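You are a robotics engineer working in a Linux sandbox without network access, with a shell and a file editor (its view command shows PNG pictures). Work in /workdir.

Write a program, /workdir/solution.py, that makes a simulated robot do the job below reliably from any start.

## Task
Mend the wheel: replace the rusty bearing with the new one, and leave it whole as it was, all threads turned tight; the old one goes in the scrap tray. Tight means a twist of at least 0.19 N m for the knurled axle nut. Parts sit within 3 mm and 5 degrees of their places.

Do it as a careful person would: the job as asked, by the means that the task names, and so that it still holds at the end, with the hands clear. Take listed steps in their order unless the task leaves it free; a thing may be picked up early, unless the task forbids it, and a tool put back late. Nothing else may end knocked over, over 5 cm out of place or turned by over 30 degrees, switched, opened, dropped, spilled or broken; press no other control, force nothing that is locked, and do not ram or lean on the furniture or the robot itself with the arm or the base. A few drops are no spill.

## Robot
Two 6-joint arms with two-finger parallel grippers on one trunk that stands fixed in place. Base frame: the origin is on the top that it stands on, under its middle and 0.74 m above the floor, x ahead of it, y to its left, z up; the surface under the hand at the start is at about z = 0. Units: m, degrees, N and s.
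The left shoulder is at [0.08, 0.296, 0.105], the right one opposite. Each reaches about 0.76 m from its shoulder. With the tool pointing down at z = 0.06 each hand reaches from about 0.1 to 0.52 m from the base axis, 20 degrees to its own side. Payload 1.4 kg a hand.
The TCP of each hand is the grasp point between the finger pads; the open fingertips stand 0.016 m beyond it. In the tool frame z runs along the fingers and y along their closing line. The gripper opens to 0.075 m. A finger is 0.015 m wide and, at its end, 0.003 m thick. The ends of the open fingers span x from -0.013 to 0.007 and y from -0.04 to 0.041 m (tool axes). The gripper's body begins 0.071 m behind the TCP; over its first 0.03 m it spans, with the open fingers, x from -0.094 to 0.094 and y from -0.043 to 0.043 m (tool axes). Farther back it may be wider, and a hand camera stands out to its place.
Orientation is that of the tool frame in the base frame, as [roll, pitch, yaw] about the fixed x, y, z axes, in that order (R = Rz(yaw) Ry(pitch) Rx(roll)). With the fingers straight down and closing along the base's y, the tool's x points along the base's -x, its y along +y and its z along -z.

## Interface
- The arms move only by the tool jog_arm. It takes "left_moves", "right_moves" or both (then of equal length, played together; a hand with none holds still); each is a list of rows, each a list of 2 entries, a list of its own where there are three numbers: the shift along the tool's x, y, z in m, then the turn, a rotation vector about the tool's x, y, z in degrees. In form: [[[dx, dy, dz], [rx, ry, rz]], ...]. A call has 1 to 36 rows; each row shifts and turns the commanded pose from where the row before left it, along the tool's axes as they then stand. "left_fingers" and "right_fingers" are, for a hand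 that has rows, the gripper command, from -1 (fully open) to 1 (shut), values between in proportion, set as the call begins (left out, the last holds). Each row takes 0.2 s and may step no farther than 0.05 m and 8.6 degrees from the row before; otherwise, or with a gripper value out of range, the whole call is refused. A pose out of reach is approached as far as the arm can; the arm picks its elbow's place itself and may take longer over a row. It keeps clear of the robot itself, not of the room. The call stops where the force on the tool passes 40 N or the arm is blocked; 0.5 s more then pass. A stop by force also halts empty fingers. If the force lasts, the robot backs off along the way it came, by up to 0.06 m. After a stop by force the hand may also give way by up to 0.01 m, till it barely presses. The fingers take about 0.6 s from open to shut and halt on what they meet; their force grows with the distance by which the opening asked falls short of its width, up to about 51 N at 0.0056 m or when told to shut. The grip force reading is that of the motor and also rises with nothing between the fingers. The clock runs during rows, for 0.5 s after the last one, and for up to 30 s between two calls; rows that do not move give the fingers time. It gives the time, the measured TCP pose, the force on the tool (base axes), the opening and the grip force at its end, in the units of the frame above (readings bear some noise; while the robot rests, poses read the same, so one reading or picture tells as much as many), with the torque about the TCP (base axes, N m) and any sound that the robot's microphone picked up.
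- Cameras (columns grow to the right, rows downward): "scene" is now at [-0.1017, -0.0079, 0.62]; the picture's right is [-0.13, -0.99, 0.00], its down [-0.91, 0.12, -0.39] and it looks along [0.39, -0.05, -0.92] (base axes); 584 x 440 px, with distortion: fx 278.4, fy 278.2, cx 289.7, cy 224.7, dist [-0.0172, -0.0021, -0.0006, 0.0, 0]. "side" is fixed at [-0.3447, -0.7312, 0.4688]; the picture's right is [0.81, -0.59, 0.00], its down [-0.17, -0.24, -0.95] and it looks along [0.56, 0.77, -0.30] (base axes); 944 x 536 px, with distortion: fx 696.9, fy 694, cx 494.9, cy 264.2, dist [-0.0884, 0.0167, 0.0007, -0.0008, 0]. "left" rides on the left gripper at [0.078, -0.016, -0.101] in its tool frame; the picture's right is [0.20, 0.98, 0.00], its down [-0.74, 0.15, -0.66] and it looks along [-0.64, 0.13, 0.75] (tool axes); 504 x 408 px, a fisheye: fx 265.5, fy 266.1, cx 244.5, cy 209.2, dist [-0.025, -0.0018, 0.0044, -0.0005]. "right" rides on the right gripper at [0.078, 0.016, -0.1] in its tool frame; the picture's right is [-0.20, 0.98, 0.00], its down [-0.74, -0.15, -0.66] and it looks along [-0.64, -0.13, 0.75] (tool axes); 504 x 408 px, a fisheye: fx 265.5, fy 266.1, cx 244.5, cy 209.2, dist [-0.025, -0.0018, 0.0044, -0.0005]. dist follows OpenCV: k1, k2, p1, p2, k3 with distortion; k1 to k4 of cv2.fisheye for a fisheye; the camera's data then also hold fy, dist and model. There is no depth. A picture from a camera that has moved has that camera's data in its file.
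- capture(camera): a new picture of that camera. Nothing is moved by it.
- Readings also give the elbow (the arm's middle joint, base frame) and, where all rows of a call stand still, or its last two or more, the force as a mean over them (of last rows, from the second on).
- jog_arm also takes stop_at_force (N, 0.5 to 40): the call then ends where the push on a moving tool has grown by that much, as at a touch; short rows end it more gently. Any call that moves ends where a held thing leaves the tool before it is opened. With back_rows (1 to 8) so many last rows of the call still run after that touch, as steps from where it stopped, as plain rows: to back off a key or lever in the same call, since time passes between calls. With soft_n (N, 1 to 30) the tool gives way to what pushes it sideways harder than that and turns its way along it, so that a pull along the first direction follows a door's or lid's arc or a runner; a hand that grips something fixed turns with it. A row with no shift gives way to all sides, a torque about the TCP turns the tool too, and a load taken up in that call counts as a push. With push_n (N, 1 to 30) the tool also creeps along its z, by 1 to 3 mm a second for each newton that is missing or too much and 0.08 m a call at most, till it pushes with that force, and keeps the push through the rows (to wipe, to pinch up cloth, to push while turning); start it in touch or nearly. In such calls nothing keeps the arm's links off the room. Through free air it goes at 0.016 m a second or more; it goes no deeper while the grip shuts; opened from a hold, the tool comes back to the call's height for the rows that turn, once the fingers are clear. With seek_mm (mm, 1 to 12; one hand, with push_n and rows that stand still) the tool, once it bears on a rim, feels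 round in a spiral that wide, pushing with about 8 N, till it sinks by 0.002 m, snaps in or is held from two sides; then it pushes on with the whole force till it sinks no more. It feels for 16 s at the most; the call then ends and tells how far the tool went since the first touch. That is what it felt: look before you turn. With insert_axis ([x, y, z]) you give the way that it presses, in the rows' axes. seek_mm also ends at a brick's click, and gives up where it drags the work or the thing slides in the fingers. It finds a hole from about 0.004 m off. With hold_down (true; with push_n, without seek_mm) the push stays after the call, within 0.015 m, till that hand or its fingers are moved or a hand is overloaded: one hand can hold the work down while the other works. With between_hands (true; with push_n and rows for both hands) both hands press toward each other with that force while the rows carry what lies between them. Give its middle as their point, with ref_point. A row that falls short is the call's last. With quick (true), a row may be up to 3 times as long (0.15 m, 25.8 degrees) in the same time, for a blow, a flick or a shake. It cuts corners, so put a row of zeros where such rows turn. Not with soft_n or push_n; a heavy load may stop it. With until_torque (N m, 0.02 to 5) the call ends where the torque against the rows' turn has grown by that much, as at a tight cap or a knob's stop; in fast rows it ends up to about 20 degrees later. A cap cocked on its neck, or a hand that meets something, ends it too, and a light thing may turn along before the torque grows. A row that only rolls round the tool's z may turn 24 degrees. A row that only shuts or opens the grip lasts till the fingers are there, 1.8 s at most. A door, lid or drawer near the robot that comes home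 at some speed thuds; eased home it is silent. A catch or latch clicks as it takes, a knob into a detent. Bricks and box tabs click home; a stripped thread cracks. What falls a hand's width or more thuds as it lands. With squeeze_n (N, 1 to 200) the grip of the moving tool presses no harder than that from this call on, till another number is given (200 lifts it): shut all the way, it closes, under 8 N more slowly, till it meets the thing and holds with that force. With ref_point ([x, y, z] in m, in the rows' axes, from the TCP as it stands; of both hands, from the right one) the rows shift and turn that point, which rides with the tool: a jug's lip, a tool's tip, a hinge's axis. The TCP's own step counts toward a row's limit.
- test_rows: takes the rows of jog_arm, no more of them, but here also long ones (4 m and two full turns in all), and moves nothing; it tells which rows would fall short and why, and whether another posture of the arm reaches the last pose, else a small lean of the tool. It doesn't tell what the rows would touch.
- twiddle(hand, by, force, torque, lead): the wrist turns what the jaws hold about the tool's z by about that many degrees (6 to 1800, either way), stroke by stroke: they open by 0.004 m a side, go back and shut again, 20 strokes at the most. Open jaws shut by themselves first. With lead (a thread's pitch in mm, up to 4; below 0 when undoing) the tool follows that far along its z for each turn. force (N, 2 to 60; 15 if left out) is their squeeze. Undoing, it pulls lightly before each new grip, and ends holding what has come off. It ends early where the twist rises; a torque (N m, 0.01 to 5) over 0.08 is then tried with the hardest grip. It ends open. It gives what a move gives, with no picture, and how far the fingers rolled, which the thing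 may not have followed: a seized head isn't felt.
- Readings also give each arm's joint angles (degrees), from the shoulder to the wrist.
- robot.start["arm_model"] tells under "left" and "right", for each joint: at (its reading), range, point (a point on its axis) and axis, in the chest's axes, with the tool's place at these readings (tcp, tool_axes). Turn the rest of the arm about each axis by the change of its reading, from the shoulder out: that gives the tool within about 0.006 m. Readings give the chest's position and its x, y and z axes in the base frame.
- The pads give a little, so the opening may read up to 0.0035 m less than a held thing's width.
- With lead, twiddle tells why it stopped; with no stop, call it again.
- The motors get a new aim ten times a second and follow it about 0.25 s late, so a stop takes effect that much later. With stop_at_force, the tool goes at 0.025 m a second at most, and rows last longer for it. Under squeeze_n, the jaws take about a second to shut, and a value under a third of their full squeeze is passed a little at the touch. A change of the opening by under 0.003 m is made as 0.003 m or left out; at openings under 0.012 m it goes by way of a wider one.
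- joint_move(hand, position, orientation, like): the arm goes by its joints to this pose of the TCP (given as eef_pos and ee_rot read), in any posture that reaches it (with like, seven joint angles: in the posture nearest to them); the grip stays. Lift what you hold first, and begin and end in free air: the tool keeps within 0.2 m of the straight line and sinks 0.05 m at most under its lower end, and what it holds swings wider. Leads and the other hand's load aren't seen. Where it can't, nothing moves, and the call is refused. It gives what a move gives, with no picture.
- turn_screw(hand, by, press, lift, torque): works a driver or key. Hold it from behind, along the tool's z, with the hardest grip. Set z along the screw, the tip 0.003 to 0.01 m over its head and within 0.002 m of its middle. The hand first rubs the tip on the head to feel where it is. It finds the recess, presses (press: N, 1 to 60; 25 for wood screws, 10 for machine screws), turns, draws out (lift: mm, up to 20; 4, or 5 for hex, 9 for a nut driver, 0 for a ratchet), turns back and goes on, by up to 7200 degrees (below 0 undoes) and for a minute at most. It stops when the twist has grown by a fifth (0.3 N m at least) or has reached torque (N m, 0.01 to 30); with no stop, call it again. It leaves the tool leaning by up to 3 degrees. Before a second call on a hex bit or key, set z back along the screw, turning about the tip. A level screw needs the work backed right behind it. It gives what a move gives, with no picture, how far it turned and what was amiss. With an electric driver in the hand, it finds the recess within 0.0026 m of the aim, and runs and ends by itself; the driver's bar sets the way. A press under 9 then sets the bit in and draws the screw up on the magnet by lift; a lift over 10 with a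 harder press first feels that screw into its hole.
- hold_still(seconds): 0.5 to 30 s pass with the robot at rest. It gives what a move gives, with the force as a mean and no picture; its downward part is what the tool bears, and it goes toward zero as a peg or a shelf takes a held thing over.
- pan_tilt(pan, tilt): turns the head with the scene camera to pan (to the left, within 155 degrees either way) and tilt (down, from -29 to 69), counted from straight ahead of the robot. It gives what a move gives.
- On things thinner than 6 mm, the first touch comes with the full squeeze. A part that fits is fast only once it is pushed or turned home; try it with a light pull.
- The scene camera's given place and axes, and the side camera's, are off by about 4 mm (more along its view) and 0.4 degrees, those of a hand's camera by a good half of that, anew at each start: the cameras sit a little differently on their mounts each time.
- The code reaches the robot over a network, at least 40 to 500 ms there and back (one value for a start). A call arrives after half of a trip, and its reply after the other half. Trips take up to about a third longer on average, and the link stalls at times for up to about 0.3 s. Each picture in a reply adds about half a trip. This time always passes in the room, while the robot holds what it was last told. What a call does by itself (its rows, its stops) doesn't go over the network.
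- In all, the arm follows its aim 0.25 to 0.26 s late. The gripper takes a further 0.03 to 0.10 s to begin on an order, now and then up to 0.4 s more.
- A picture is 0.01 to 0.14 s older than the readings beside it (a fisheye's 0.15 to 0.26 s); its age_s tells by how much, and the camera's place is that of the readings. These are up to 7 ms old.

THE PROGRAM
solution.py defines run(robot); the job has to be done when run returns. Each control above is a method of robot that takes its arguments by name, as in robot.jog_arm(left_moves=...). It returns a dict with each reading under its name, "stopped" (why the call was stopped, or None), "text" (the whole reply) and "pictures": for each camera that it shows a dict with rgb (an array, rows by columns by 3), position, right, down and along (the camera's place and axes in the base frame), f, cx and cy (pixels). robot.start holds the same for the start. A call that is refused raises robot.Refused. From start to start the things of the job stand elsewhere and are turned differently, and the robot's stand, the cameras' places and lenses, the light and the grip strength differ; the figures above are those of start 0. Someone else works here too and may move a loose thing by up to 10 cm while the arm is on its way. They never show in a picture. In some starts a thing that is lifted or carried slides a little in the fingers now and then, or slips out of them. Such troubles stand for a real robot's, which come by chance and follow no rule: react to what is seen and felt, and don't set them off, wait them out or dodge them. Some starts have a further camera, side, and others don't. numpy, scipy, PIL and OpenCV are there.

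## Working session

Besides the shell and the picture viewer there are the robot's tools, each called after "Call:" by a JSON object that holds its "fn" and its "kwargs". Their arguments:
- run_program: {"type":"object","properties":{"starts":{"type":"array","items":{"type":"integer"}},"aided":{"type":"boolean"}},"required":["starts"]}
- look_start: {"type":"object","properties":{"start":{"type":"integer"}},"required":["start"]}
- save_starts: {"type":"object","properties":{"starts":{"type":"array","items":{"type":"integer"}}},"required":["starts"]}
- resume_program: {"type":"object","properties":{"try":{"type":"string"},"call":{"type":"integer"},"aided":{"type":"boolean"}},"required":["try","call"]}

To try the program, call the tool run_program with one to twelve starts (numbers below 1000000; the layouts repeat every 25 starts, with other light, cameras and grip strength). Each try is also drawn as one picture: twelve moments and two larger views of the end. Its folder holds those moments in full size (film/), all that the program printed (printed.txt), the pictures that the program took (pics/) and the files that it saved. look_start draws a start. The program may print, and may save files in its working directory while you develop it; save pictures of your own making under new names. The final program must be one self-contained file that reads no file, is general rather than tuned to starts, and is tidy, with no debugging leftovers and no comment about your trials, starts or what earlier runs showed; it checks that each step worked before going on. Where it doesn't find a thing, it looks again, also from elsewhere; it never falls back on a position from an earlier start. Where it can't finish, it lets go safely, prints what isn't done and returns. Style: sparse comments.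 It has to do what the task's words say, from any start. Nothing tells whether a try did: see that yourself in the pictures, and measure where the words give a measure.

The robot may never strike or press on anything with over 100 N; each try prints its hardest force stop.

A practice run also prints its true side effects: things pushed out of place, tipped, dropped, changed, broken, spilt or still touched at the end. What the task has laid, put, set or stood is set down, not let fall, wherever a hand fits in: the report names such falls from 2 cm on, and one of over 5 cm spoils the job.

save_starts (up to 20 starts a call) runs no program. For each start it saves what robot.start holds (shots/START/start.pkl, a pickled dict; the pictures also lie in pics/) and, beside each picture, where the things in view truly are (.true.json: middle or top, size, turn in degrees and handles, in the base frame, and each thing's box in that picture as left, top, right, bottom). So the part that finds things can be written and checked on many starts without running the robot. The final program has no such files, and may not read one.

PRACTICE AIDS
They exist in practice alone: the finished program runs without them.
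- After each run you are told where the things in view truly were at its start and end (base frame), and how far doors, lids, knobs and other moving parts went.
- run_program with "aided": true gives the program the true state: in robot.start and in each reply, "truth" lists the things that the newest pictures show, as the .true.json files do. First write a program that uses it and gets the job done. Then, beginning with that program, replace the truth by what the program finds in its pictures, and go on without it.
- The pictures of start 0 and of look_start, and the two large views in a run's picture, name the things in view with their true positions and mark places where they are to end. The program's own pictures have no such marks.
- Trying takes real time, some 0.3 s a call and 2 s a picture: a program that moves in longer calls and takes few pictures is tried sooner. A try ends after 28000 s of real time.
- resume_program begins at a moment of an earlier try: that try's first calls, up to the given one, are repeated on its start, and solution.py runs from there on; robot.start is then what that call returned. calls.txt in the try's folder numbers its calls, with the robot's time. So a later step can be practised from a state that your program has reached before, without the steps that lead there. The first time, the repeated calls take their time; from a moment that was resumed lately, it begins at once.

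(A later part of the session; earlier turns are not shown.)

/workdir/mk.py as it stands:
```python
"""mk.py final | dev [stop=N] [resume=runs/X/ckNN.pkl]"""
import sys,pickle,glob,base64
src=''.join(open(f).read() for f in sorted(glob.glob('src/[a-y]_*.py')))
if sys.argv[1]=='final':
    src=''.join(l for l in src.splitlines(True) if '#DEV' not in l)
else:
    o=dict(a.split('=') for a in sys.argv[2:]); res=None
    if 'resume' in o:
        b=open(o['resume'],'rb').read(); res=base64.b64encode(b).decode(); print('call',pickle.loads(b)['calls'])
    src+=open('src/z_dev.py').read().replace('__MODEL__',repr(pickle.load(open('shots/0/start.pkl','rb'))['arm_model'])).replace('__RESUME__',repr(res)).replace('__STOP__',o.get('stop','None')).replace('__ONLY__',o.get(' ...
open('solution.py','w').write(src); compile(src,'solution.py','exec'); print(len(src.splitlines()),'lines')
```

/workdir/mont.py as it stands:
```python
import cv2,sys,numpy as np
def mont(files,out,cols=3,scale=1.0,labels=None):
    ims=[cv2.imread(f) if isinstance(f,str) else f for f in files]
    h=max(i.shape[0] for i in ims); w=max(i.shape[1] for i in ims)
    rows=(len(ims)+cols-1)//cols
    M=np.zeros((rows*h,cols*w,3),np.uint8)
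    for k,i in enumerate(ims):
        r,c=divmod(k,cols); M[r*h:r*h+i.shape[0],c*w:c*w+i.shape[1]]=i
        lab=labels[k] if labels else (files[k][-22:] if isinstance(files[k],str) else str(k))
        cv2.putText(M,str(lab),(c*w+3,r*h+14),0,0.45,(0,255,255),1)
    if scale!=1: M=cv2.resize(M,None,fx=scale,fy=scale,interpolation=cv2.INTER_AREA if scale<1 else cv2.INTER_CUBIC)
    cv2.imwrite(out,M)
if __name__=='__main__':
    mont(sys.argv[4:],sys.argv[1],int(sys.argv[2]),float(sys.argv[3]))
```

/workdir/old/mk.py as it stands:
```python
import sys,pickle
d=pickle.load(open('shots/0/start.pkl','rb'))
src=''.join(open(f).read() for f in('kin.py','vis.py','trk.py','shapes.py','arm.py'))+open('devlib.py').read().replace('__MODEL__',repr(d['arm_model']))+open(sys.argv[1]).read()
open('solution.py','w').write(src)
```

Call:
{"fn": "run_program", "kwargs": {"starts": [250,251,252,253,254,255,256,257,258,259,260,261]}}

```text
start 250: the program ran to its end; ended at 1552 s after 708 calls; force stops 0; side effects: none; picture: runs/076_start250/film.png
truly, at the start (base frame, m): bearing middle [0.041, -0.127, 0.008], turned -161.0 degrees; sack truck wheel middle [0.165, 0.05, 0.071], turned -90.0 degrees; bearing middle [0.165, 0.05, 0.1], turned -90.0 degrees; spacer collar middle [0.165, 0.05, 0.113], turned -90.0 degrees; knurled axle nut middle [0.165, 0.05, 0.127], turned -90.0 degrees; hub cap middle [0.165, 0.05, 0.144], turned -90.0 degrees; scrap tray inside top [0.26, -0.22, 0.004], turned -90.0 degrees; leaflet middle [0.397, 0.095, 0.133], turned -91.0 degrees; scrap tray middle [0.26, -0.22, 0.018], turned -90.0 degrees; deadbolt middle [0.665, -0.01, 0.01], turned -11.0 degrees
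truly, at the end (base frame, m): bearing middle [0.165, 0.05, 0.042], turned 148.0 degrees; sack truck wheel middle [0.165, 0.05, 0.071], turned -87.0 degrees; bearing middle [0.165, 0.05, 0.1], turned -91.0 degrees; spacer collar middle [0.165, 0.05, 0.113], turned -95.0 degrees; knurled axle nut middle [0.165, 0.05, 0.127], turned -93.0 degrees; hub cap middle [0.165, 0.05, 0.144], turned -90.0 degrees; rusty bearing middle [0.256, -0.222, 0.012], turned -39.0 degrees; scrap tray inside top [0.26, -0.22, 0.004], turned -90.0 degrees; scrap tray middle [0.26, -0.22, 0.018], turned -90.0 degrees; bolt keep middle [0.315, 0.751, 0.012], turned -87.0 degrees; leaflet middle [0.397, 0.095, 0.133], turned -91.0 degrees
truly, parts that move: way bar (green end pushed in: it drives in; red: o slides from -5 (shut) to 5 (open) mm: 5 at the start, 5 to 5 on the way, 5 at the end; electric cross screwdriver shaft turns from 0 (shut) to 360 (open) degrees: -0 at the start, -0 to -0 on the way, -0 at the end
nut: the nut slipped out
collar: the collar slipped out
wheel: the wheel slipped out
The wheel is mended.

start 251: the program ran to its end; ended at 992 s after 493 calls; force stops 0; side effects: none; picture: runs/076_start251/film.png
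truly, at the start (base frame, m): bearing middle [0.114, -0.097, 0.008], turned 160.0 degrees; sack truck wheel middle [0.165, 0.05, 0.071], turned -90.0 degrees; bearing middle [0.165, 0.05, 0.1], turned -90.0 degrees; spacer collar middle [0.165, 0.05, 0.113], turned -90.0 degrees; knurled axle nut middle [0.165, 0.05, 0.127], turned -90.0 degrees; hub cap middle [0.165, 0.05, 0.144], turned -90.0 degrees; scrap tray inside top [0.26, -0.22, 0.004], turned -90.0 degrees; scrap tray middle [0.26, -0.22, 0.018], turned -90.0 degrees; leaflet middle [0.448, 0.114, 0.133], turned -80.0 degrees; deadbolt middle [0.665, -0.01, 0.01], turned -11.0 degrees
truly, at the end (base frame, m): bearing middle [0.165, 0.05, 0.042], turned 90.0 degrees; sack truck wheel middle [0.165, 0.049, 0.071], turned -90.0 degrees; bearing middle [0.165, 0.05, 0.1], turned -79.0 degrees; spacer collar middle [0.165, 0.05, 0.113], turned -89.0 degrees; knurled axle nut middle [0.165, 0.05, 0.127], turned -32.0 degrees; hub cap middle [0.165, 0.05, 0.144], turned -88.0 degrees; rusty bearing middle [0.264, -0.223, 0.012], turned -42.0 degrees; scrap tray inside top [0.26, -0.22, 0.004], turned -90.0 degrees; scrap tray middle [0.26, -0.22, 0.018], turned -90.0 degrees; bolt keep middle [0.315, 0.75, 0.012], turned -86.0 degrees
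truly, parts that move: way bar (green end pushed in: it drives in; red: o slides from -5 (shut) to 5 (open) mm: 5 at the start, 5 to 5 on the way, 5 at the end; electric cross screwdriver shaft turns from 0 (shut) to 360 (open) degrees: -0 at the start, -0 to -0 on the way, -0 at the end
The wheel is mended.

start 252: the program ran to its end; ended at 1173 s after 505 calls; force stops 0; side effects: none; picture: runs/076_start252/film.png
truly, at the start (base frame, m): bearing middle [0.111, -0.098, 0.008], turned -143.0 degrees; sack truck wheel middle [0.165, 0.05, 0.071], turned -90.0 degrees; bearing middle [0.165, 0.05, 0.1], turned -90.0 degrees; spacer collar middle [0.165, 0.05, 0.113], turned -90.0 degrees; knurled axle nut middle [0.165, 0.05, 0.127], turned -90.0 degrees; hub cap middle [0.165, 0.05, 0.144], turned -90.0 degrees; scrap tray inside top [0.26, -0.22, 0.004], turned -90.0 degrees; scrap tray middle [0.26, -0.22, 0.018], turned -90.0 degrees; leaflet middle [0.466, 0.005, 0.133], turned -87.0 degrees
truly, at the end (base frame, m): bearing middle [0.165, 0.05, 0.042], turned 148.0 degrees; sack truck wheel middle [0.164, 0.05, 0.071], turned -89.0 degrees; bearing middle [0.165, 0.05, 0.1], turned -90.0 degrees; spacer collar middle [0.165, 0.05, 0.113], turned -89.0 degrees; knurled axle nut middle [0.165, 0.05, 0.127], turned -136.0 degrees; hub cap middle [0.165, 0.05, 0.144], turned -91.0 degrees; rusty bearing middle [0.26, -0.225, 0.012], turned -43.0 degrees; scrap tray inside top [0.26, -0.22, 0.004], turned -90.0 degrees; scrap tray middle [0.26, -0.22, 0.018], turned -90.0 degrees; leaflet middle [0.466, 0.005, 0.133], turned -87.0 degrees
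truly, parts that move: way bar (green end pushed in: it drives in; red: o slides from -5 (shut) to 5 (open) mm: 5 at the start, 5 to 5 on the way, 5 at the end; electric cross screwdriver shaft turns from 0 (shut) to 360 (open) degrees: -0 at the start, -0 to -0 on the way, -0 at the end
The wheel is mended.

start 253: the program ran to its end; ended at 1120 s after 554 calls; force stops 0; side effects: none; picture: runs/076_start253/film.png
truly, at the start (base frame, m): bearing middle [0.121, -0.193, 0.008], turned 81.0 degrees; sack truck wheel middle [0.165, 0.0, 0.071], turned -90.0 degrees; bearing middle [0.165, 0.0, 0.1], turned -90.0 degrees; spacer collar middle [0.165, 0.0, 0.113], turned -90.0 degrees; knurled axle nut middle [0.165, 0.0, 0.127], turned -90.0 degrees; hub cap middle [0.165, 0.0, 0.144], turned -90.0 degrees; scrap tray inside top [0.26, -0.27, 0.004], turned -90.0 degrees; scrap tray middle [0.26, -0.27, 0.018], turned -90.0 degrees; leaflet middle [0.413, 0.108, 0.133], turned -85.0 degrees; deadbolt middle [0.665, -0.06, 0.01], turned -11.0 degrees; bolt keep middle [0.315, 0.7, 0.012], turned -86.0 degrees
truly, at the end (base frame, m): bearing middle [0.165, 0.0, 0.042], turned -21.0 degrees; sack truck wheel middle [0.166, 0.0, 0.071], turned -89.0 degrees; bearing middle [0.165, 0.0, 0.1], turned -90.0 degrees; spacer collar middle [0.165, 0.0, 0.113], turned -89.0 degrees; knurled axle nut middle [0.165, 0.0, 0.127], turned -59.0 degrees; hub cap middle [0.165, 0.0, 0.144], turned -90.0 degrees; rusty bearing middle [0.257, -0.267, 0.012], turned -125.0 degrees; scrap tray inside top [0.26, -0.27, 0.004], turned -90.0 degrees; scrap tray middle [0.26, -0.27, 0.018], turned -90.0 degrees; lock cover middle [0.305, 0.84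, 0.007], turned -90.0 degrees
truly, parts that move: way bar (green end pushed in: it drives in; red: o slides from -5 (shut) to 5 (open) mm: 5 at the start, 5 to 5 on the way, 5 at the end; electric cross screwdriver shaft turns from 0 (shut) to 360 (open) degrees: -0 at the start, -0 to -0 on the way, -0 at the end
The wheel is mended.

start 254: the program ran to its end; ended at 1131 s after 523 calls; force stops 0; side effects: none; picture: runs/076_start254/film.png
truly, at the start (base frame, m): bearing middle [0.198, -0.062, 0.008], turned 34.0 degrees; sack truck wheel middle [0.165, 0.05, 0.071], turned -90.0 degrees; bearing middle [0.165, 0.05, 0.1], turned -90.0 degrees; spacer collar middle [0.165, 0.05, 0.113], turned -90.0 degrees; knurled axle nut middle [0.165, 0.05, 0.127], turned -90.0 degrees; hub cap middle [0.165, 0.05, 0.144], turned -90.0 degrees; scrap tray inside top [0.26, -0.22, 0.004], turned -90.0 degrees; scrap tray middle [0.26, -0.22, 0.018], turned -90.0 degrees; leaflet middle [0.443, 0.101, 0.133], turned -77.0 degrees; deadbolt middle [0.665, -0.01, 0.01], turned -11.0 degrees
truly, at the end (base frame, m): bearing middle [0.165, 0.05, 0.042], turned 0.0 degrees; sack truck wheel middle [0.166, 0.05, 0.071], turned -89.0 degrees; bearing middle [0.165, 0.05, 0.1], turned -91.0 degrees; spacer collar middle [0.165, 0.05, 0.113], turned -89.0 degrees; knurled axle nut middle [0.165, 0.05, 0.127], turned -97.0 degrees; hub cap middle [0.165, 0.05, 0.144], turned -89.0 degrees; rusty bearing middle [0.261, -0.224, 0.012], turned -43.0 degrees; scrap tray inside top [0.26, -0.22, 0.004], turned -90.0 degrees; scrap tray middle [0.26, -0.22, 0.018], turned -90.0 degrees; bolt keep middle [0.315, 0.75, 0.012], turned -86.0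 degrees
truly, parts that move: way bar (green end pushed in: it drives in; red: o slides from -5 (shut) to 5 (open) mm: 5 at the start, 5 to 5 on the way, 5 at the end; electric cross screwdriver shaft turns from 0 (shut) to 360 (open) degrees: -0 at the start, -0 to -0 on the way, -0 at the end
The wheel is mended.

start 255: the program ran to its end; ended at 1401 s after 642 calls; force stops 0; side effects: none; picture: runs/076_start255/film.png
truly, at the start (base frame, m): bearing middle [0.161, -0.194, 0.008], turned -138.0 degrees; sack truck wheel middle [0.165, 0.05, 0.071], turned -90.0 degrees; bearing middle [0.165, 0.05, 0.1], turned -90.0 degrees; spacer collar middle [0.165, 0.05, 0.113], turned -90.0 degrees; knurled axle nut middle [0.165, 0.05, 0.127], turned -90.0 degrees; hub cap middle [0.165, 0.05, 0.144], turned -90.0 degrees; scrap tray inside top [0.26, -0.22, 0.004], turned -90.0 degrees; leaflet middle [0.39, 0.139, 0.133], turned -95.0 degrees; scrap tray middle [0.26, -0.22, 0.018], turned -90.0 degrees; deadbolt middle [0.665, -0.01, 0.01], turned -11.0 degrees
truly, at the end (base frame, m): bearing middle [0.165, 0.05, 0.042], turned 71.0 degrees; sack truck wheel middle [0.165, 0.049, 0.071], turned -89.0 degrees; bearing middle [0.165, 0.05, 0.1], turned -90.0 degrees; spacer collar middle [0.165, 0.05, 0.113], turned -89.0 degrees; knurled axle nut middle [0.165, 0.05, 0.127], turned -3.0 degrees; hub cap middle [0.165, 0.05, 0.144], turned -90.0 degrees; rusty bearing middle [0.256, -0.224, 0.012], turned -44.0 degrees; scrap tray inside top [0.26, -0.22, 0.004], turned -90.0 degrees; scrap tray middle [0.26, -0.22, 0.018], turned -90.0 degrees; bolt keep middle [0.315, 0.75, 0.012], turned -86.0 degrees; leaflet middle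 [0.39, 0.139, 0.133], turned -95.0 degrees
truly, parts that move: electric cross screwdriver shaft turns from 0 (shut) to 360 (open) degrees: -0 at the start, -0 to -0 on the way, -0 at the end; way bar (green end pushed in: it drives in; red: o slides from -5 (shut) to 5 (open) mm: 5 at the start, 5 to 5 on the way, 5 at the end
The wheel is mended.

start 256: the program ran to its end; ended at 1040 s after 506 calls; force stops 0; side effects: none; picture: runs/076_start256/film.png
truly, at the start (base frame, m): bearing middle [0.245, -0.038, 0.008], turned -126.0 degrees; sack truck wheel middle [0.165, 0.05, 0.071], turned -90.0 degrees; bearing middle [0.165, 0.05, 0.1], turned -90.0 degrees; spacer collar middle [0.165, 0.05, 0.113], turned -90.0 degrees; knurled axle nut middle [0.165, 0.05, 0.127], turned -90.0 degrees; hub cap middle [0.165, 0.05, 0.144], turned -90.0 degrees; scrap tray inside top [0.26, -0.22, 0.004], turned -90.0 degrees; scrap tray middle [0.26, -0.22, 0.018], turned -90.0 degrees; leaflet middle [0.459, 0.046, 0.133], turned -94.0 degrees; deadbolt middle [0.665, -0.01, 0.01], turned -11.0 degrees
truly, at the end (base frame, m): bearing middle [0.165, 0.05, 0.042], turned -125.0 degrees; sack truck wheel middle [0.165, 0.05, 0.071], turned -89.0 degrees; bearing middle [0.165, 0.05, 0.1], turned -77.0 degrees; spacer collar middle [0.165, 0.05, 0.113], turned -88.0 degrees; knurled axle nut middle [0.165, 0.05, 0.127], turned 7.0 degrees; hub cap middle [0.165, 0.05, 0.144], turned -89.0 degrees; rusty bearing middle [0.26, -0.216, 0.012], turned -133.0 degrees; scrap tray inside top [0.261, -0.219, 0.004], turned -90.0 degrees; scrap tray middle [0.261, -0.219, 0.018], turned -90.0 degrees; bolt keep middle [0.315, 0.75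, 0.012], turned -86.0 degrees; leaflet middle [0.459, 0.046, 0.133], turned -94.0 degrees
truly, parts that move: way bar (green end pushed in: it drives in; red: o slides from -5 (shut) to 5 (open) mm: 5 at the start, 5 to 5 on the way, 5 at the end; electric cross screwdriver shaft turns from 0 (shut) to 360 (open) degrees: -0 at the start, -0 to -0 on the way, -0 at the end
The wheel is mended.

start 257: the program ran to its end; ended at 1124 s after 536 calls; force stops 0; side effects: none; picture: runs/076_start257/film.png
truly, at the start (base frame, m): bearing middle [0.09, -0.031, 0.008], turned -79.0 degrees; sack truck wheel middle [0.165, 0.1, 0.071], turned -90.0 degrees; bearing middle [0.165, 0.1, 0.1], turned -90.0 degrees; spacer collar middle [0.165, 0.1, 0.113], turned -90.0 degrees; knurled axle nut middle [0.165, 0.1, 0.127], turned -90.0 degrees; hub cap middle [0.165, 0.1, 0.144], turned -90.0 degrees; scrap tray inside top [0.26, -0.17, 0.004], turned -90.0 degrees; scrap tray middle [0.26, -0.17, 0.018], turned -90.0 degrees; leaflet middle [0.453, 0.123, 0.133], turned -83.0 degrees
truly, at the end (base frame, m): bearing middle [0.165, 0.1, 0.042], turned -99.0 degrees; sack truck wheel middle [0.165, 0.1, 0.071], turned -90.0 degrees; bearing middle [0.165, 0.1, 0.1], turned -90.0 degrees; spacer collar middle [0.165, 0.1, 0.113], turned -89.0 degrees; knurled axle nut middle [0.165, 0.1, 0.127], turned -2.0 degrees; hub cap middle [0.165, 0.1, 0.144], turned -89.0 degrees; rusty bearing middle [0.262, -0.175, 0.012], turned -53.0 degrees; scrap tray inside top [0.26, -0.17, 0.004], turned -90.0 degrees; scrap tray middle [0.26, -0.17, 0.018], turned -90.0 degrees; bolt keep middle [0.315, 0.8, 0.012], turned -86.0 degrees
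truly, parts that move: electric cross screwdriver shaft turns from 0 (shut) to 360 (open) degrees: -0 at the start, -0 to -0 on the way, -0 at the end; way bar (green end pushed in: it drives in; red: o slides from -5 (shut) to 5 (open) mm: 5 at the start, 5 to 5 on the way, 5 at the end
The wheel is mended.

start 258: the program ran to its end; ended at 1050 s after 526 calls; force stops 0; side effects: none; picture: runs/076_start258/film.png
truly, at the start (base frame, m): bearing middle [0.158, -0.128, 0.008], turned 120.0 degrees; sack truck wheel middle [0.165, 0.05, 0.071], turned -90.0 degrees; bearing middle [0.165, 0.05, 0.1], turned -90.0 degrees; spacer collar middle [0.165, 0.05, 0.113], turned -90.0 degrees; knurled axle nut middle [0.165, 0.05, 0.127], turned -90.0 degrees; hub cap middle [0.165, 0.05, 0.144], turned -90.0 degrees; scrap tray inside top [0.26, -0.22, 0.004], turned -90.0 degrees; scrap tray middle [0.26, -0.22, 0.018], turned -90.0 degrees; leaflet middle [0.474, 0.08, 0.133], turned -96.0 degrees; deadbolt middle [0.665, -0.01, 0.01], turned -11.0 degrees
truly, at the end (base frame, m): bearing middle [0.165, 0.05, 0.042], turned -64.0 degrees; sack truck wheel middle [0.165, 0.049, 0.071], turned -89.0 degrees; bearing middle [0.165, 0.05, 0.1], turned -90.0 degrees; spacer collar middle [0.165, 0.05, 0.113], turned -90.0 degrees; knurled axle nut middle [0.165, 0.05, 0.127], turned -23.0 degrees; hub cap middle [0.165, 0.05, 0.144], turned -90.0 degrees; rusty bearing middle [0.26, -0.226, 0.012], turned -45.0 degrees; scrap tray inside top [0.26, -0.22, 0.004], turned -90.0 degrees; scrap tray middle [0.26, -0.22, 0.018], turned -90.0 degrees; bolt keep middle [0.315, 0.75, 0.012], turned -86.0 degrees
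truly, parts that move: electric cross screwdriver shaft turns from 0 (shut) to 360 (open) degrees: -0 at the start, -0 to -0 on the way, -0 at the end; way bar (green end pushed in: it drives in; red: o slides from -5 (shut) to 5 (open) mm: 5 at the start, 5 to 5 on the way, 5 at the end
The wheel is mended.

start 259: the program ran to its end; ended at 1031 s after 499 calls; force stops 0; side effects: none; picture: runs/076_start259/film.png
truly, at the start (base frame, m): bearing middle [0.169, -0.07, 0.008], turned -69.0 degrees; sack truck wheel middle [0.165, 0.05, 0.071], turned -90.0 degrees; bearing middle [0.165, 0.05, 0.1], turned -90.0 degrees; spacer collar middle [0.165, 0.05, 0.113], turned -90.0 degrees; knurled axle nut middle [0.165, 0.05, 0.127], turned -90.0 degrees; hub cap middle [0.165, 0.05, 0.144], turned -90.0 degrees; scrap tray inside top [0.26, -0.22, 0.004], turned -90.0 degrees; scrap tray middle [0.26, -0.22, 0.018], turned -90.0 degrees; leaflet middle [0.436, 0.118, 0.133], turned -84.0 degrees; deadbolt middle [0.665, -0.01, 0.01], turned -11.0 degrees
truly, at the end (base frame, m): bearing middle [0.165, 0.05, 0.042], turned -119.0 degrees; sack truck wheel middle [0.165, 0.05, 0.071], turned -89.0 degrees; bearing middle [0.165, 0.05, 0.1], turned -89.0 degrees; spacer collar middle [0.165, 0.05, 0.113], turned -88.0 degrees; knurled axle nut middle [0.165, 0.05, 0.127], turned -97.0 degrees; hub cap middle [0.165, 0.05, 0.144], turned -90.0 degrees; rusty bearing middle [0.263, -0.218, 0.012], turned -42.0 degrees; scrap tray inside top [0.26, -0.22, 0.004], turned -90.0 degrees; scrap tray middle [0.26, -0.22, 0.018], turned -90.0 degrees; bolt keep middle [0.315, 0.75, 0.012], turned -86.0 degrees
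truly, parts that move: electric cross screwdriver shaft turns from 0 (shut) to 360 (open) degrees: -0 at the start, -0 to -0 on the way, -0 at the end; way bar (green end pushed in: it drives in; red: o slides from -5 (shut) to 5 (open) mm: 5 at the start, 5 to 5 on the way, 5 at the end
The wheel is mended.

start 260: the program ran to its end; ended at 824 s after 433 calls; force stops 10, the hardest at 62 N; side effects: none; picture: runs/076_start260/film.png
truly, at the start (base frame, m): bearing middle [0.034, -0.109, 0.008], turned 129.0 degrees; sack truck wheel middle [0.165, 0.05, 0.071], turned -90.0 degrees; bearing middle [0.165, 0.05, 0.1], turned -90.0 degrees; spacer collar middle [0.165, 0.05, 0.113], turned -90.0 degrees; knurled axle nut middle [0.165, 0.05, 0.127], turned -90.0 degrees; hub cap middle [0.165, 0.05, 0.144], turned -90.0 degrees; scrap tray inside top [0.26, -0.22, 0.004], turned -90.0 degrees; scrap tray middle [0.26, -0.22, 0.018], turned -90.0 degrees; leaflet middle [0.465, -0.029, 0.133], turned -87.0 degrees; deadbolt middle [0.665, -0.01, 0.01], turned -11.0 degrees
truly, at the end (base frame, m): bearing middle [0.165, 0.05, 0.042], turned 77.0 degrees; sack truck wheel middle [0.133, 0.529, 0.028], turned 43.0 degrees; bearing middle [0.285, 0.577, 0.008], turned 23.0 degrees; spacer collar middle [0.279, 0.49, 0.005], turned 12.0 degrees; knurled axle nut middle [0.371, 0.444, 0.008], turned 9.0 degrees; hub cap middle [0.288, 0.409, 0.009], turned -3.0 degrees; rusty bearing middle [0.259, -0.216, 0.012], turned -132.0 degrees; scrap tray inside top [0.261, -0.218, 0.004], turned -90.0 degrees; scrap tray middle [0.261, -0.218, 0.018], turned -90.0 degrees; bolt keep middle [0.315, 0.75, 0.012], turned -86.0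 degrees; leaflet middle [0.465, -0.029, 0.133], turned -87.0 degrees
truly, parts that move: way bar (green end pushed in: it drives in; red: o slides from -5 (shut) to 5 (open) mm: 5 at the start, 5 to 5 on the way, 5 at the end; electric cross screwdriver shaft turns from 0 (shut) to 360 (open) degrees: -0 at the start, -0 to -0 on the way, -0 at the end
new bearing: the right hand cannot get to the new bearing
new bearing: stopped in row 1 (left hand): the force on the tool passed its limit at 40 N (the readings are from after the stop); the commanded pose is now the measured one
stopped in row 9 (left hand): the force on the tool passed its limit at 40 N (the readings are from after the stop); the commanded pose is now the measured one
stopped in row 4 (left hand): the force on the tool passed its limit at 62 N (the readings are from after the stop); the commanded pose is now the measured one
new bearing: stopped in row 1 (left hand): the force on the tool passed its limit at 40 N (the readings are from after the stop); the commanded pose is now the measured one
new bearing: stopped in row 1 (left hand): the force on the tool passed its limit at 40 N (the readings are from after the stop); the commanded pose is now the measured one
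new bearing: stopped in row 1 (left hand): the force on the tool passed its limit at 40 N (the readings are from after the stop); the commanded pose is now the measured one
new bearing: stopped in row 1 (left hand): the force on the tool passed its limit at 40 N (the readings are from after the stop); the commanded pose is now the measured one
new bearing: stopped in row 1 (left hand): the force on the tool passed its limit at 40 N (the readings are from after the stop); the commanded pose is now the measured one
new bearing: stopped in row 1 (left hand): the force on the tool passed its limit at 40 N (the readings are from after the stop); the commanded pose is now the measured one
new bearing: stopped in row 1 (left hand): the force on the tool passed its limit at 40 N (the readings are from after the stop); the commanded pose is now the measured one
the new bearing could not be put in its place
Not done: fitting the new bearing, making room, fitting the wheel, fitting the outer bearing, fitting the collar, fitting the nut, fitting the cap, clearing the hands.

start 261: the program ran to its end; ended at 1077 s after 514 calls; force stops 0; side effects: none; picture: runs/076_start261/film.png
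truly, at the start (base frame, m): bearing middle [0.249, -0.055, 0.008], turned -153.0 degrees; sack truck wheel middle [0.165, 0.05, 0.071], turned -90.0 degrees; bearing middle [0.165, 0.05, 0.1], turned -90.0 degrees; spacer collar middle [0.165, 0.05, 0.113], turned -90.0 degrees; knurled axle nut middle [0.165, 0.05, 0.127], turned -90.0 degrees; hub cap middle [0.165, 0.05, 0.144], turned -90.0 degrees; scrap tray inside top [0.26, -0.22, 0.004], turned -90.0 degrees; scrap tray middle [0.26, -0.22, 0.018], turned -90.0 degrees; leaflet middle [0.429, 0.111, 0.133], turned -99.0 degrees; deadbolt middle [0.665, -0.01, 0.01], turned -11.0 degrees
truly, at the end (base frame, m): bearing middle [0.165, 0.05, 0.042], turned -27.0 degrees; sack truck wheel middle [0.165, 0.05, 0.071], turned -90.0 degrees; bearing middle [0.165, 0.05, 0.1], turned -91.0 degrees; spacer collar middle [0.165, 0.05, 0.113], turned -90.0 degrees; knurled axle nut middle [0.165, 0.05, 0.127], turned -59.0 degrees; hub cap middle [0.165, 0.05, 0.144], turned -90.0 degrees; rusty bearing middle [0.257, -0.223, 0.012], turned -37.0 degrees; scrap tray inside top [0.26, -0.22, 0.004], turned -90.0 degrees; scrap tray middle [0.26, -0.22, 0.018], turned -90.0 degrees
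truly, parts that move: way bar (green end pushed in: it drives in; red: o slides from -5 (shut) to 5 (open) mm: 5 at the start, 5 to 5 on the way, 5 at the end; electric cross screwdriver shaft turns from 0 (shut) to 360 (open) degrees: -0 at the start, -0 to -0 on the way, -0 at the end
The wheel is mended.
```

View /workdir/runs/076_start260/film.png

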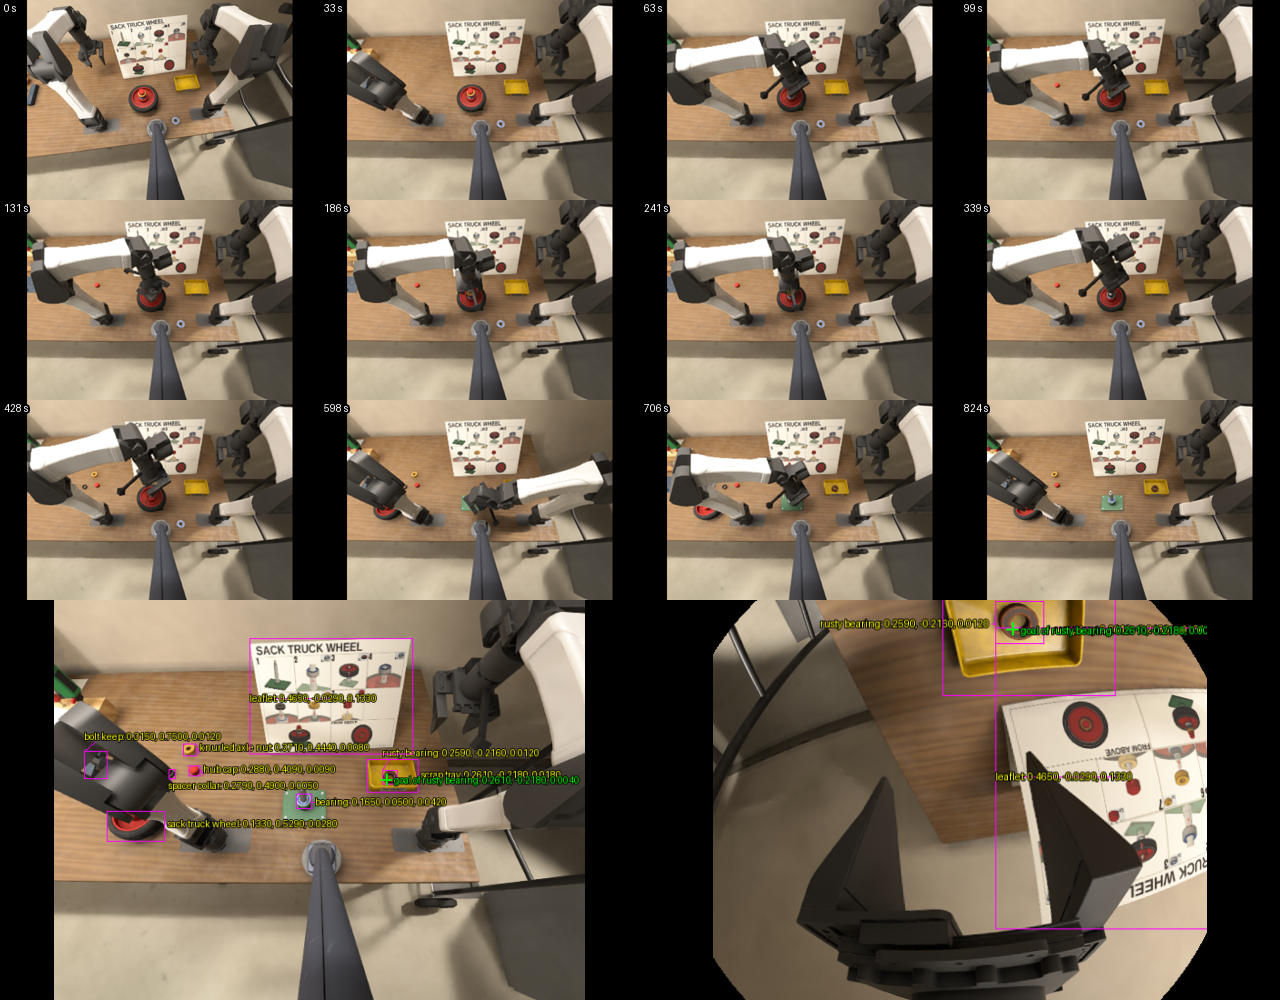

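```bash
cd /workdir; cut -c1-200 runs/076_start260/calls.txt | sed -n '345,440p'; ls runs/076_start260/pics | tail -40 | grep png | tr '\n' ' '
```

```text
345 692.1 s capture
346 692.5 s test_rows
347 693.8 s jog_arm
348 694.0 s capture
349 694.3 s capture
350 697.9 s jog_arm
351 698.1 s capture
352 700.8 s jog_arm
353 702.3 s jog_arm
354 703.6 s jog_arm
355 706.0 s jog_arm
356 707.1 s jog_arm
357 709.6 s jog_arm
358 709.9 s test_rows
359 711.4 s jog_arm
360 712.3 s joint_move
361 712.5 s test_rows
362 714.8 s jog_arm
363 715.0 s capture
364 715.3 s capture
365 719.0 s jog_arm
366 719.2 s capture
367 721.8 s jog_arm
368 722.9 s jog_arm
369 727.4 s jog_arm
370 728.3 s joint_move
371 728.5 s test_rows
372 729.9 s jog_arm
373 730.0 s capture
374 730.4 s capture
375 733.8 s jog_arm
376 734.0 s capture
377 736.6 s jog_arm
378 737.5 s jog_arm
379 742.1 s jog_arm
380 743.0 s joint_move
381 743.2 s test_rows
382 744.5 s jog_arm
383 744.7 s capture
384 745.0 s capture
385 748.5 s jog_arm
386 748.6 s capture
387 751.3 s jog_arm
388 752.2 s jog_arm
389 756.7 s jog_arm
390 757.6 s joint_move
391 757.8 s test_rows
392 759.2 s jog_arm
393 759.5 s capture
394 759.8 s capture
395 763.3 s jog_arm
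396 763.5 s capture
397 766.1 s jog_arm
398 767.0 s jog_arm
399 771.6 s jog_arm
400 772.5 s joint_move
401 772.7 s test_rows
402 774.0 s jog_arm
403 774.2 s capture
404 774.5 s capture
405 778.0 s jog_arm
406 778.4 s capture
407 781.0 s jog_arm
408 782.0 s jog_arm
409 786.5 s jog_arm
410 787.4 s joint_move
411 787.6 s test_rows
412 788.9 s jog_arm
413 789.1 s capture
414 789.4 s capture
415 792.8 s jog_arm
416 793.0 s capture
417 795.7 s jog_arm
418 796.6 s jog_arm
419 801.2 s jog_arm
420 802.1 s joint_move
421 802.3 s test_rows
422 803.6 s jog_arm
423 803.7 s capture
424 804.1 s capture
425 807.5 s jog_arm
426 807.7 s capture
427 810.3 s jog_arm
428 811.4 s jog_arm
429 815.9 s jog_arm
430 816.2 s test_rows
431 822.3 s jog_arm
432 822.5 s test_rows
433 823.8 s jog_arm
412_left.png 414_left.png 421_left.png 422_left.png 424_left.png 432_left.png 433_left.png 435_left.png 442_left.png 443_left.png 445_left.png 452_left.png 453_left.png 455_left.png 463_left.png 464_left.png 466_left.png 473_left.png 474_left.png 476_left.png 
```

```bash
cd /workdir; cut -c1-200 runs/076_start260/calls.txt | sed -n '270,346p' | awk '{printf "%s:%s:%s  ", $1,$2,$4} END{print ""}'; ls runs/076_start260/pics | grep png | sort -n | tail -46 | head -26| tr '\n' ' '; ls runs/076_start260/pics | grep -c png
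```

```text
270:522.0:jog_arm  271:523.3:jog_arm  272:526.6:jog_arm  273:526.8:capture  274:527.2:test_rows  275:534.9:jog_arm  276:535.1:capture  277:536.5:jog_arm  278:537.8:jog_arm  279:539.1:jog_arm  280:541.2:jog_arm  281:543.3:jog_arm  282:545.4:jog_arm  283:547.5:jog_arm  284:549.6:jog_arm  285:552.1:jog_arm  286:554.6:jog_arm  287:556.5:jog_arm  288:558.4:jog_arm  289:563.1:jog_arm  290:564.0:jog_arm  291:565.3:jog_arm  292:567.4:jog_arm  293:567.9:capture  294:571.3:jog_arm  295:571.5:test_rows  296:572.8:jog_arm  297:573.0:capture  298:574.1:joint_move  299:574.3:test_rows  300:575.6:jog_arm  301:575.8:capture  302:576.1:test_rows  303:577.4:jog_arm  304:577.6:capture  305:578.0:test_rows  306:583.3:jog_arm  307:583.5:capture  308:587.6:test_rows  309:592.3:jog_arm  310:592.5:capture  311:597.8:test_rows  312:603.5:jog_arm  313:603.7:capture  314:609.0:test_rows  315:613.5:jog_arm  316:613.7:capture  317:617.2:test_rows  318:621.5:jog_arm  319:621.7:capture  320:625.4:test_rows  321:628.7:jog_arm  322:628.9:capture  323:632.6:test_rows  324:635.7:jog_arm  325:635.9:capture  326:639.9:test_rows  327:642.4:jog_arm  328:642.6:capture  329:648.1:test_rows  330:651.9:jog_arm  331:652.0:capture  332:656.9:test_rows  333:660.0:jog_arm  334:660.2:capture  335:663.8:test_rows  336:670.5:jog_arm  337:670.7:capture  338:677.4:test_rows  339:681.7:jog_arm  340:682.4:test_rows  341:684.7:jog_arm  342:685.6:joint_move  343:685.8:test_rows  344:691.9:jog_arm  345:692.1:capture  346:692.5:test_rows  
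301_right.png 302_right.png 308_right.png 311_right.png 315_right.png 319_right.png 337_right.png 341_right.png 345_right.png 348_right.png 351_right.png 354_right.png 358_right.png 361_right.png 364_right.png 367_right.png 371_right.png 374_right.png 377_right.png 380_right.png 384_right.png 392_left.png 395_left.png 396_left.png 398_left.png 411_left.png 95
```

```bash
cd /workdir; python3 - <<'E'
import cv2
from mont import mont
ns=['319_right','337_right','341_right','345_right','348_right','392_left']
mont([cv2.imread(f'runs/076_start260/pics/{n}.png') for n in ns],'m.png',3,1,ns)
E
```

```text
(no output)
```

View /workdir/m.png

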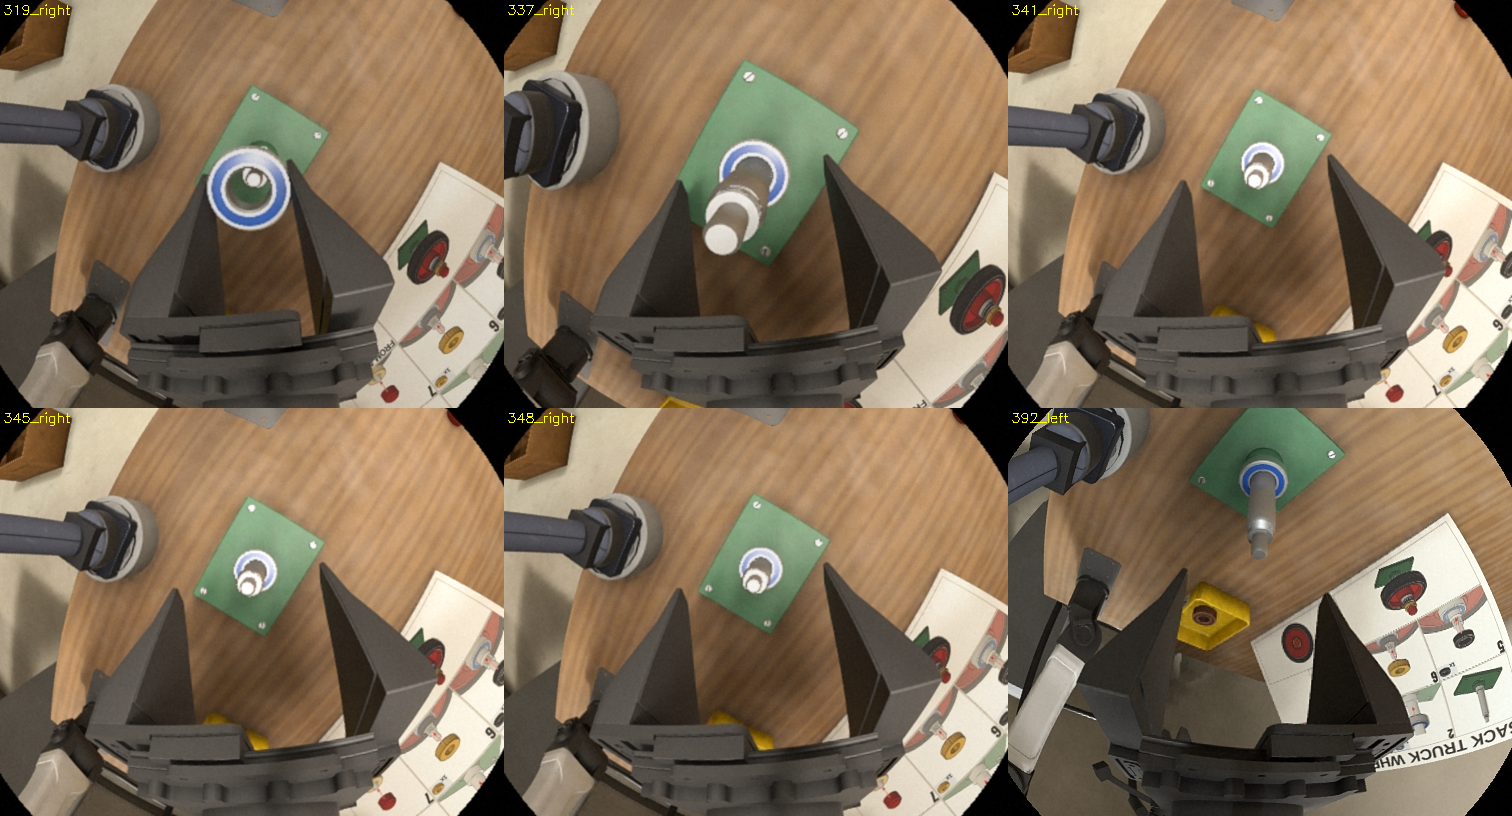

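```bash
cd /workdir; python3 mk.py dev stop=13
```

```text
1848 lines
```

Call:
{"fn": "run_program", "kwargs": {"starts": [260]}}

```text
start 260: the program ran to its end; ended at 628 s after 334 calls; force stops 0; side effects: none; picture: runs/077_start260/film.png
truly, at the start (base frame, m): bearing middle [0.034, -0.109, 0.008], turned 129.0 degrees; sack truck wheel middle [0.165, 0.05, 0.071], turned -90.0 degrees; bearing middle [0.165, 0.05, 0.1], turned -90.0 degrees; spacer collar middle [0.165, 0.05, 0.113], turned -90.0 degrees; knurled axle nut middle [0.165, 0.05, 0.127], turned -90.0 degrees; hub cap middle [0.165, 0.05, 0.144], turned -90.0 degrees; scrap tray inside top [0.26, -0.22, 0.004], turned -90.0 degrees; scrap tray middle [0.26, -0.22, 0.018], turned -90.0 degrees; leaflet middle [0.465, -0.029, 0.133], turned -87.0 degrees; deadbolt middle [0.665, -0.01, 0.01], turned -11.0 degrees
truly, at the end (base frame, m): bearing middle [0.165, 0.05, 0.042], turned 76.0 degrees; sack truck wheel middle [0.131, 0.529, 0.028], turned 43.0 degrees; bearing middle [0.285, 0.576, 0.008], turned 22.0 degrees; spacer collar middle [0.279, 0.491, 0.005], turned 13.0 degrees; knurled axle nut middle [0.372, 0.444, 0.008], turned 10.0 degrees; hub cap middle [0.289, 0.41, 0.009], turned -3.0 degrees; rusty bearing middle [0.253, -0.222, 0.012], turned -44.0 degrees; scrap tray inside top [0.26, -0.22, 0.004], turned -90.0 degrees; leaflet middle [0.465, -0.029, 0.133], turned -87.0 degrees; scrap tray middle [0.26, -0.22, 0.018], turned -90.0 degrees; bolt keep middle [0.315, 0.75, 0.012], turned -86.0 degrees
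truly, parts that move: way bar (green end pushed in: it drives in; red: o slides from -5 (shut) to 5 (open) mm: 5 at the start, 5 to 5 on the way, 5 at the end; electric cross screwdriver shaft turns from 0 (shut) to 360 (open) degrees: -0 at the start, -0 to -0 on the way, -0 at the end
The wheel is mended.
```

```bash
cd /workdir; grep -v " route \|try tilt\|   lie\|turned\|pull" runs/077_start260/log.txt | cut -c1-150 | sed -n '/=== step 11/,$p' | head -70; grep -h "on axle new" runs/073_*/log.txt runs/06[1-9]_*/log.txt | cut -c1-100 | sort -k6 | head -30
```

```text
 461 === step 11 scrapping the rusty bearing call 237 real 569
 468   fit axle q=0.58 [0.3 1.1 1.4] [-1.8 -0.1] pic 41
 468   on axle rusty bearing q=0.95 [ 0.  -0.2 35.4] seat 34.0 lean 0.1
 472   fit axle q=0.73 [ 0.  1. -1.] [0.2 0.1] pic 43
 474   settle [-0.3  0.5  0.5] [ 0.2 -0.2  0.3]
 474   settle [-0.3  0.5  0.5] [ 0.2 -0.2  0.3]
 476   grip rusty bearing gap 40.3 56.3 
 480   fit hold q=0.81 [ 0.6 -0.7  0.4] [0.5 0.6] pic 44
 488   tray 0.65 [ 254. -232.    0.] 90
 496   set down [ 257.5 -231.8    9. ] depth 0.009 
 501   tray 0.70 [ 254. -232.    0.] 90
 501   fit rusty bearing q=0.90 [-7.1 -1.4  0.2] [-0.5  0.7] pic 47
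 501 === step 12 fitting the new bearing call 259 real 615
 506   approach [  42. -120.    0.] [-0.7 -1.4  1.5 -0.4  0.6 -2.8]
 506   chose tilt -25 yaw -90 aside 0 room 27 passing 30 grade 13
 513   fit new bearing q=0.50 [-5.9 -1.3  2.6] [ 0.  -0.1] pic 48
 516   fit new bearing q=0.87 [ 0.6  0.6 -0.2] [0.1 0. ] pic 49
 518   settle [-0.5  0.1 -0. ] [-0.1  0.2 -0. ]
 518   settle [-0.5  0.1 -0. ] [-0.1  0.2 -0. ]
 520   grip new bearing gap 40.9 57.1 
 523   fit hold q=0.80 [-0.2  0.1 -0.6] [-0.2  0.3] pic 50
 532   fit hold q=0.63 [ 0.3 -0.2 -0.1] [0.2 0.4] pic 51
 535   settle [-1.  -0.4 -1.3] [-0.4 -0.   0.1]
 536   settle [ 1.  -0.8 -1.2] [-0.4  0.  -0.1]
 540   feed 136 [  0.8   0.6 134.9] 
 542   feed 125 [  0.2  -0.3 123.9] 
 544   feed 114 [  0.9  -0.6 115.9] 
 546   feed 103 [  0.4  -0.7 101.3] 
 548   feed 92 [-0.  -0.1 92.1] 
 550   feed 72 [-0.3 -0.  70.7] 
 552   feed 52 [ 1.3 -0.  50.8] 
 555   feed 41 [-0.   0.3 41.1] 
 556   feed 34 [ 0.9  0.3 35.8] 
 566   on axle new bearing q=0.32 [ 2.2  0.6 34.5] seat 34.0 lean 0.1
 566   on axle new bearing q=0.42 [-0.4  2.6 50.5] seat 34.0 lean 0.3
 572   fit axle q=0.37 [ 0.   1.4 11.1] [-0.8  0.1] pic 53
 574   on axle new bearing q=0.45 [ 0.6  0.5 34.7] seat 34.0 lean 0.0
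 576   fit axle q=0.44 [ 0.   1.1 11. ] [0.8 0.2] pic 55
 576   on axle new bearing q=0.44 [-0.3 -0.  34.9] seat 34.0 lean 0.1
 580   fit axle q=0.35 [ 2.  -1.6 -1.4] [-1.4  1. ] pic 57
 582   settle [0.2 0.6 1.2] [ 0.3 -0.1 -0.3]
 582   settle [0.2 0.6 1.2] [ 0.3 -0.1 -0.3]
 584   grip new bearing gap 40.9 56.9 
 589   fit hold q=0.67 [-1.6 -0.4  0.9] [0.3 0. ] pic 58
 590   fit hold q=0.65 [-0.1  0.1  0.1] [0.3 0.2] pic 59
 595   settle [-1.   0.5 -0.9] [-0.3  0.1  0.2]
 595   settle [-1.   0.5 -0.9] [-0.3  0.1  0.2]
 597   feed 136 [  0.9  -0.1 134.8] 
 599   feed 125 [ -1.5  -0.2 123.9] 
 601   feed 114 [  0.2  -0.4 114.3] 
 603   feed 103 [  0.3  -1.8 102.1] 
 605   feed 92 [-1.  -1.3 89.6] 
 607   feed 72 [ 0.3 -1.3 70.6] 
 609   feed 52 [-1.7 -0.5 51.9] 
 612   feed 41 [-0.3 -1.1 40.6] 
 613   feed 34 [-0.3 -1.  33.4] 
 622   on axle new bearing q=0.35 [ 0.3 -0.4 34.6] seat 34.0 lean 0.3
 622   on axle new bearing q=0.37 [-1.9  1.8 47.7] seat 34.0 lean 0.2
 628   on axle new bearing q=0.45 [-1.1  0.2 34.7] seat 34.0 lean 0.1
The wheel is mended.
 552   on axle new bearing q=0.63 [ 0.6 -0.3 33.7] seat 34.0 lean 2.0
 552   on axle new bearing q=0.65 [ 1.5 -0.7 34.2] seat 34.0 lean 2.0
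 541   on axle new bearing q=0.69 [ 0.3 -0.6 33.1] seat 34.0 lean 2.5
 547   on axle new bearing q=0.69 [ 0.5 -0.8 33.6] seat 34.0 lean 2.2
 536   on axle new bearing q=0.71 [ 0.5 -0.8 33.1] seat 34.0 lean 2.5
 566   on axle new bearing q=0.72 [ 1.6 -0.6 33.7] seat 34.0 lean 1.4
 561   on axle new bearing q=0.78 [ 0.3  0.1 34.7] seat 34.0 lean 1.5
 596   on axle new bearing q=0.79 [-1.1 -0.1 34. ] seat 34.0 lean 2.2
 620   on axle new bearing q=0.80 [ 0.6 -1.1 34. ] seat 34.0 lean 2.3
 531   on axle new bearing q=0.80 [ 2.4 -1.1 33.1] seat 34.0 lean 2.3
 574   on axle new bearing q=0.83 [ 0.1 -0.9 32.7] seat 34.0 lean 2.1
 723   on axle new bearing q=0.83 [ 0.3 -0.5 34.2] seat 34.0 lean 1.9
 538   on axle new bearing q=0.83 [-0.3 -0.7 33.1] seat 34.0 lean 2.4
 535   on axle new bearing q=0.84 [-1.2  0.3 33.7] seat 34.0 lean 2.5
 496   on axle new bearing q=0.85 [ 0.8 -0.5 33.9] seat 34.0 lean 2.2
 616   on axle new bearing q=0.88 [ 0.6 -0.6 34.7] seat 34.0 lean 2.1
 908   on axle new bearing q=0.88 [ 1.  -0.6 33.8] seat 34.0 lean 2.0
 607   on axle new bearing q=0.89 [-0.4 -0.6 34.1] seat 34.0 lean 2.3
 597   on axle new bearing q=0.90 [ 0.3 -0.7 33.8] seat 34.0 lean 2.2
 593   on axle new bearing q=0.92 [ 2.  -2.1 33.8] seat 34.0 lean 2.9
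 614   on axle new bearing q=0.94 [ 2.8 -1.2 34.2] seat 34.0 lean 3.5
 618   on axle new bearing q=0.97 [ 2.4 -1.3 34.2] seat 34.0 lean 3.5
```

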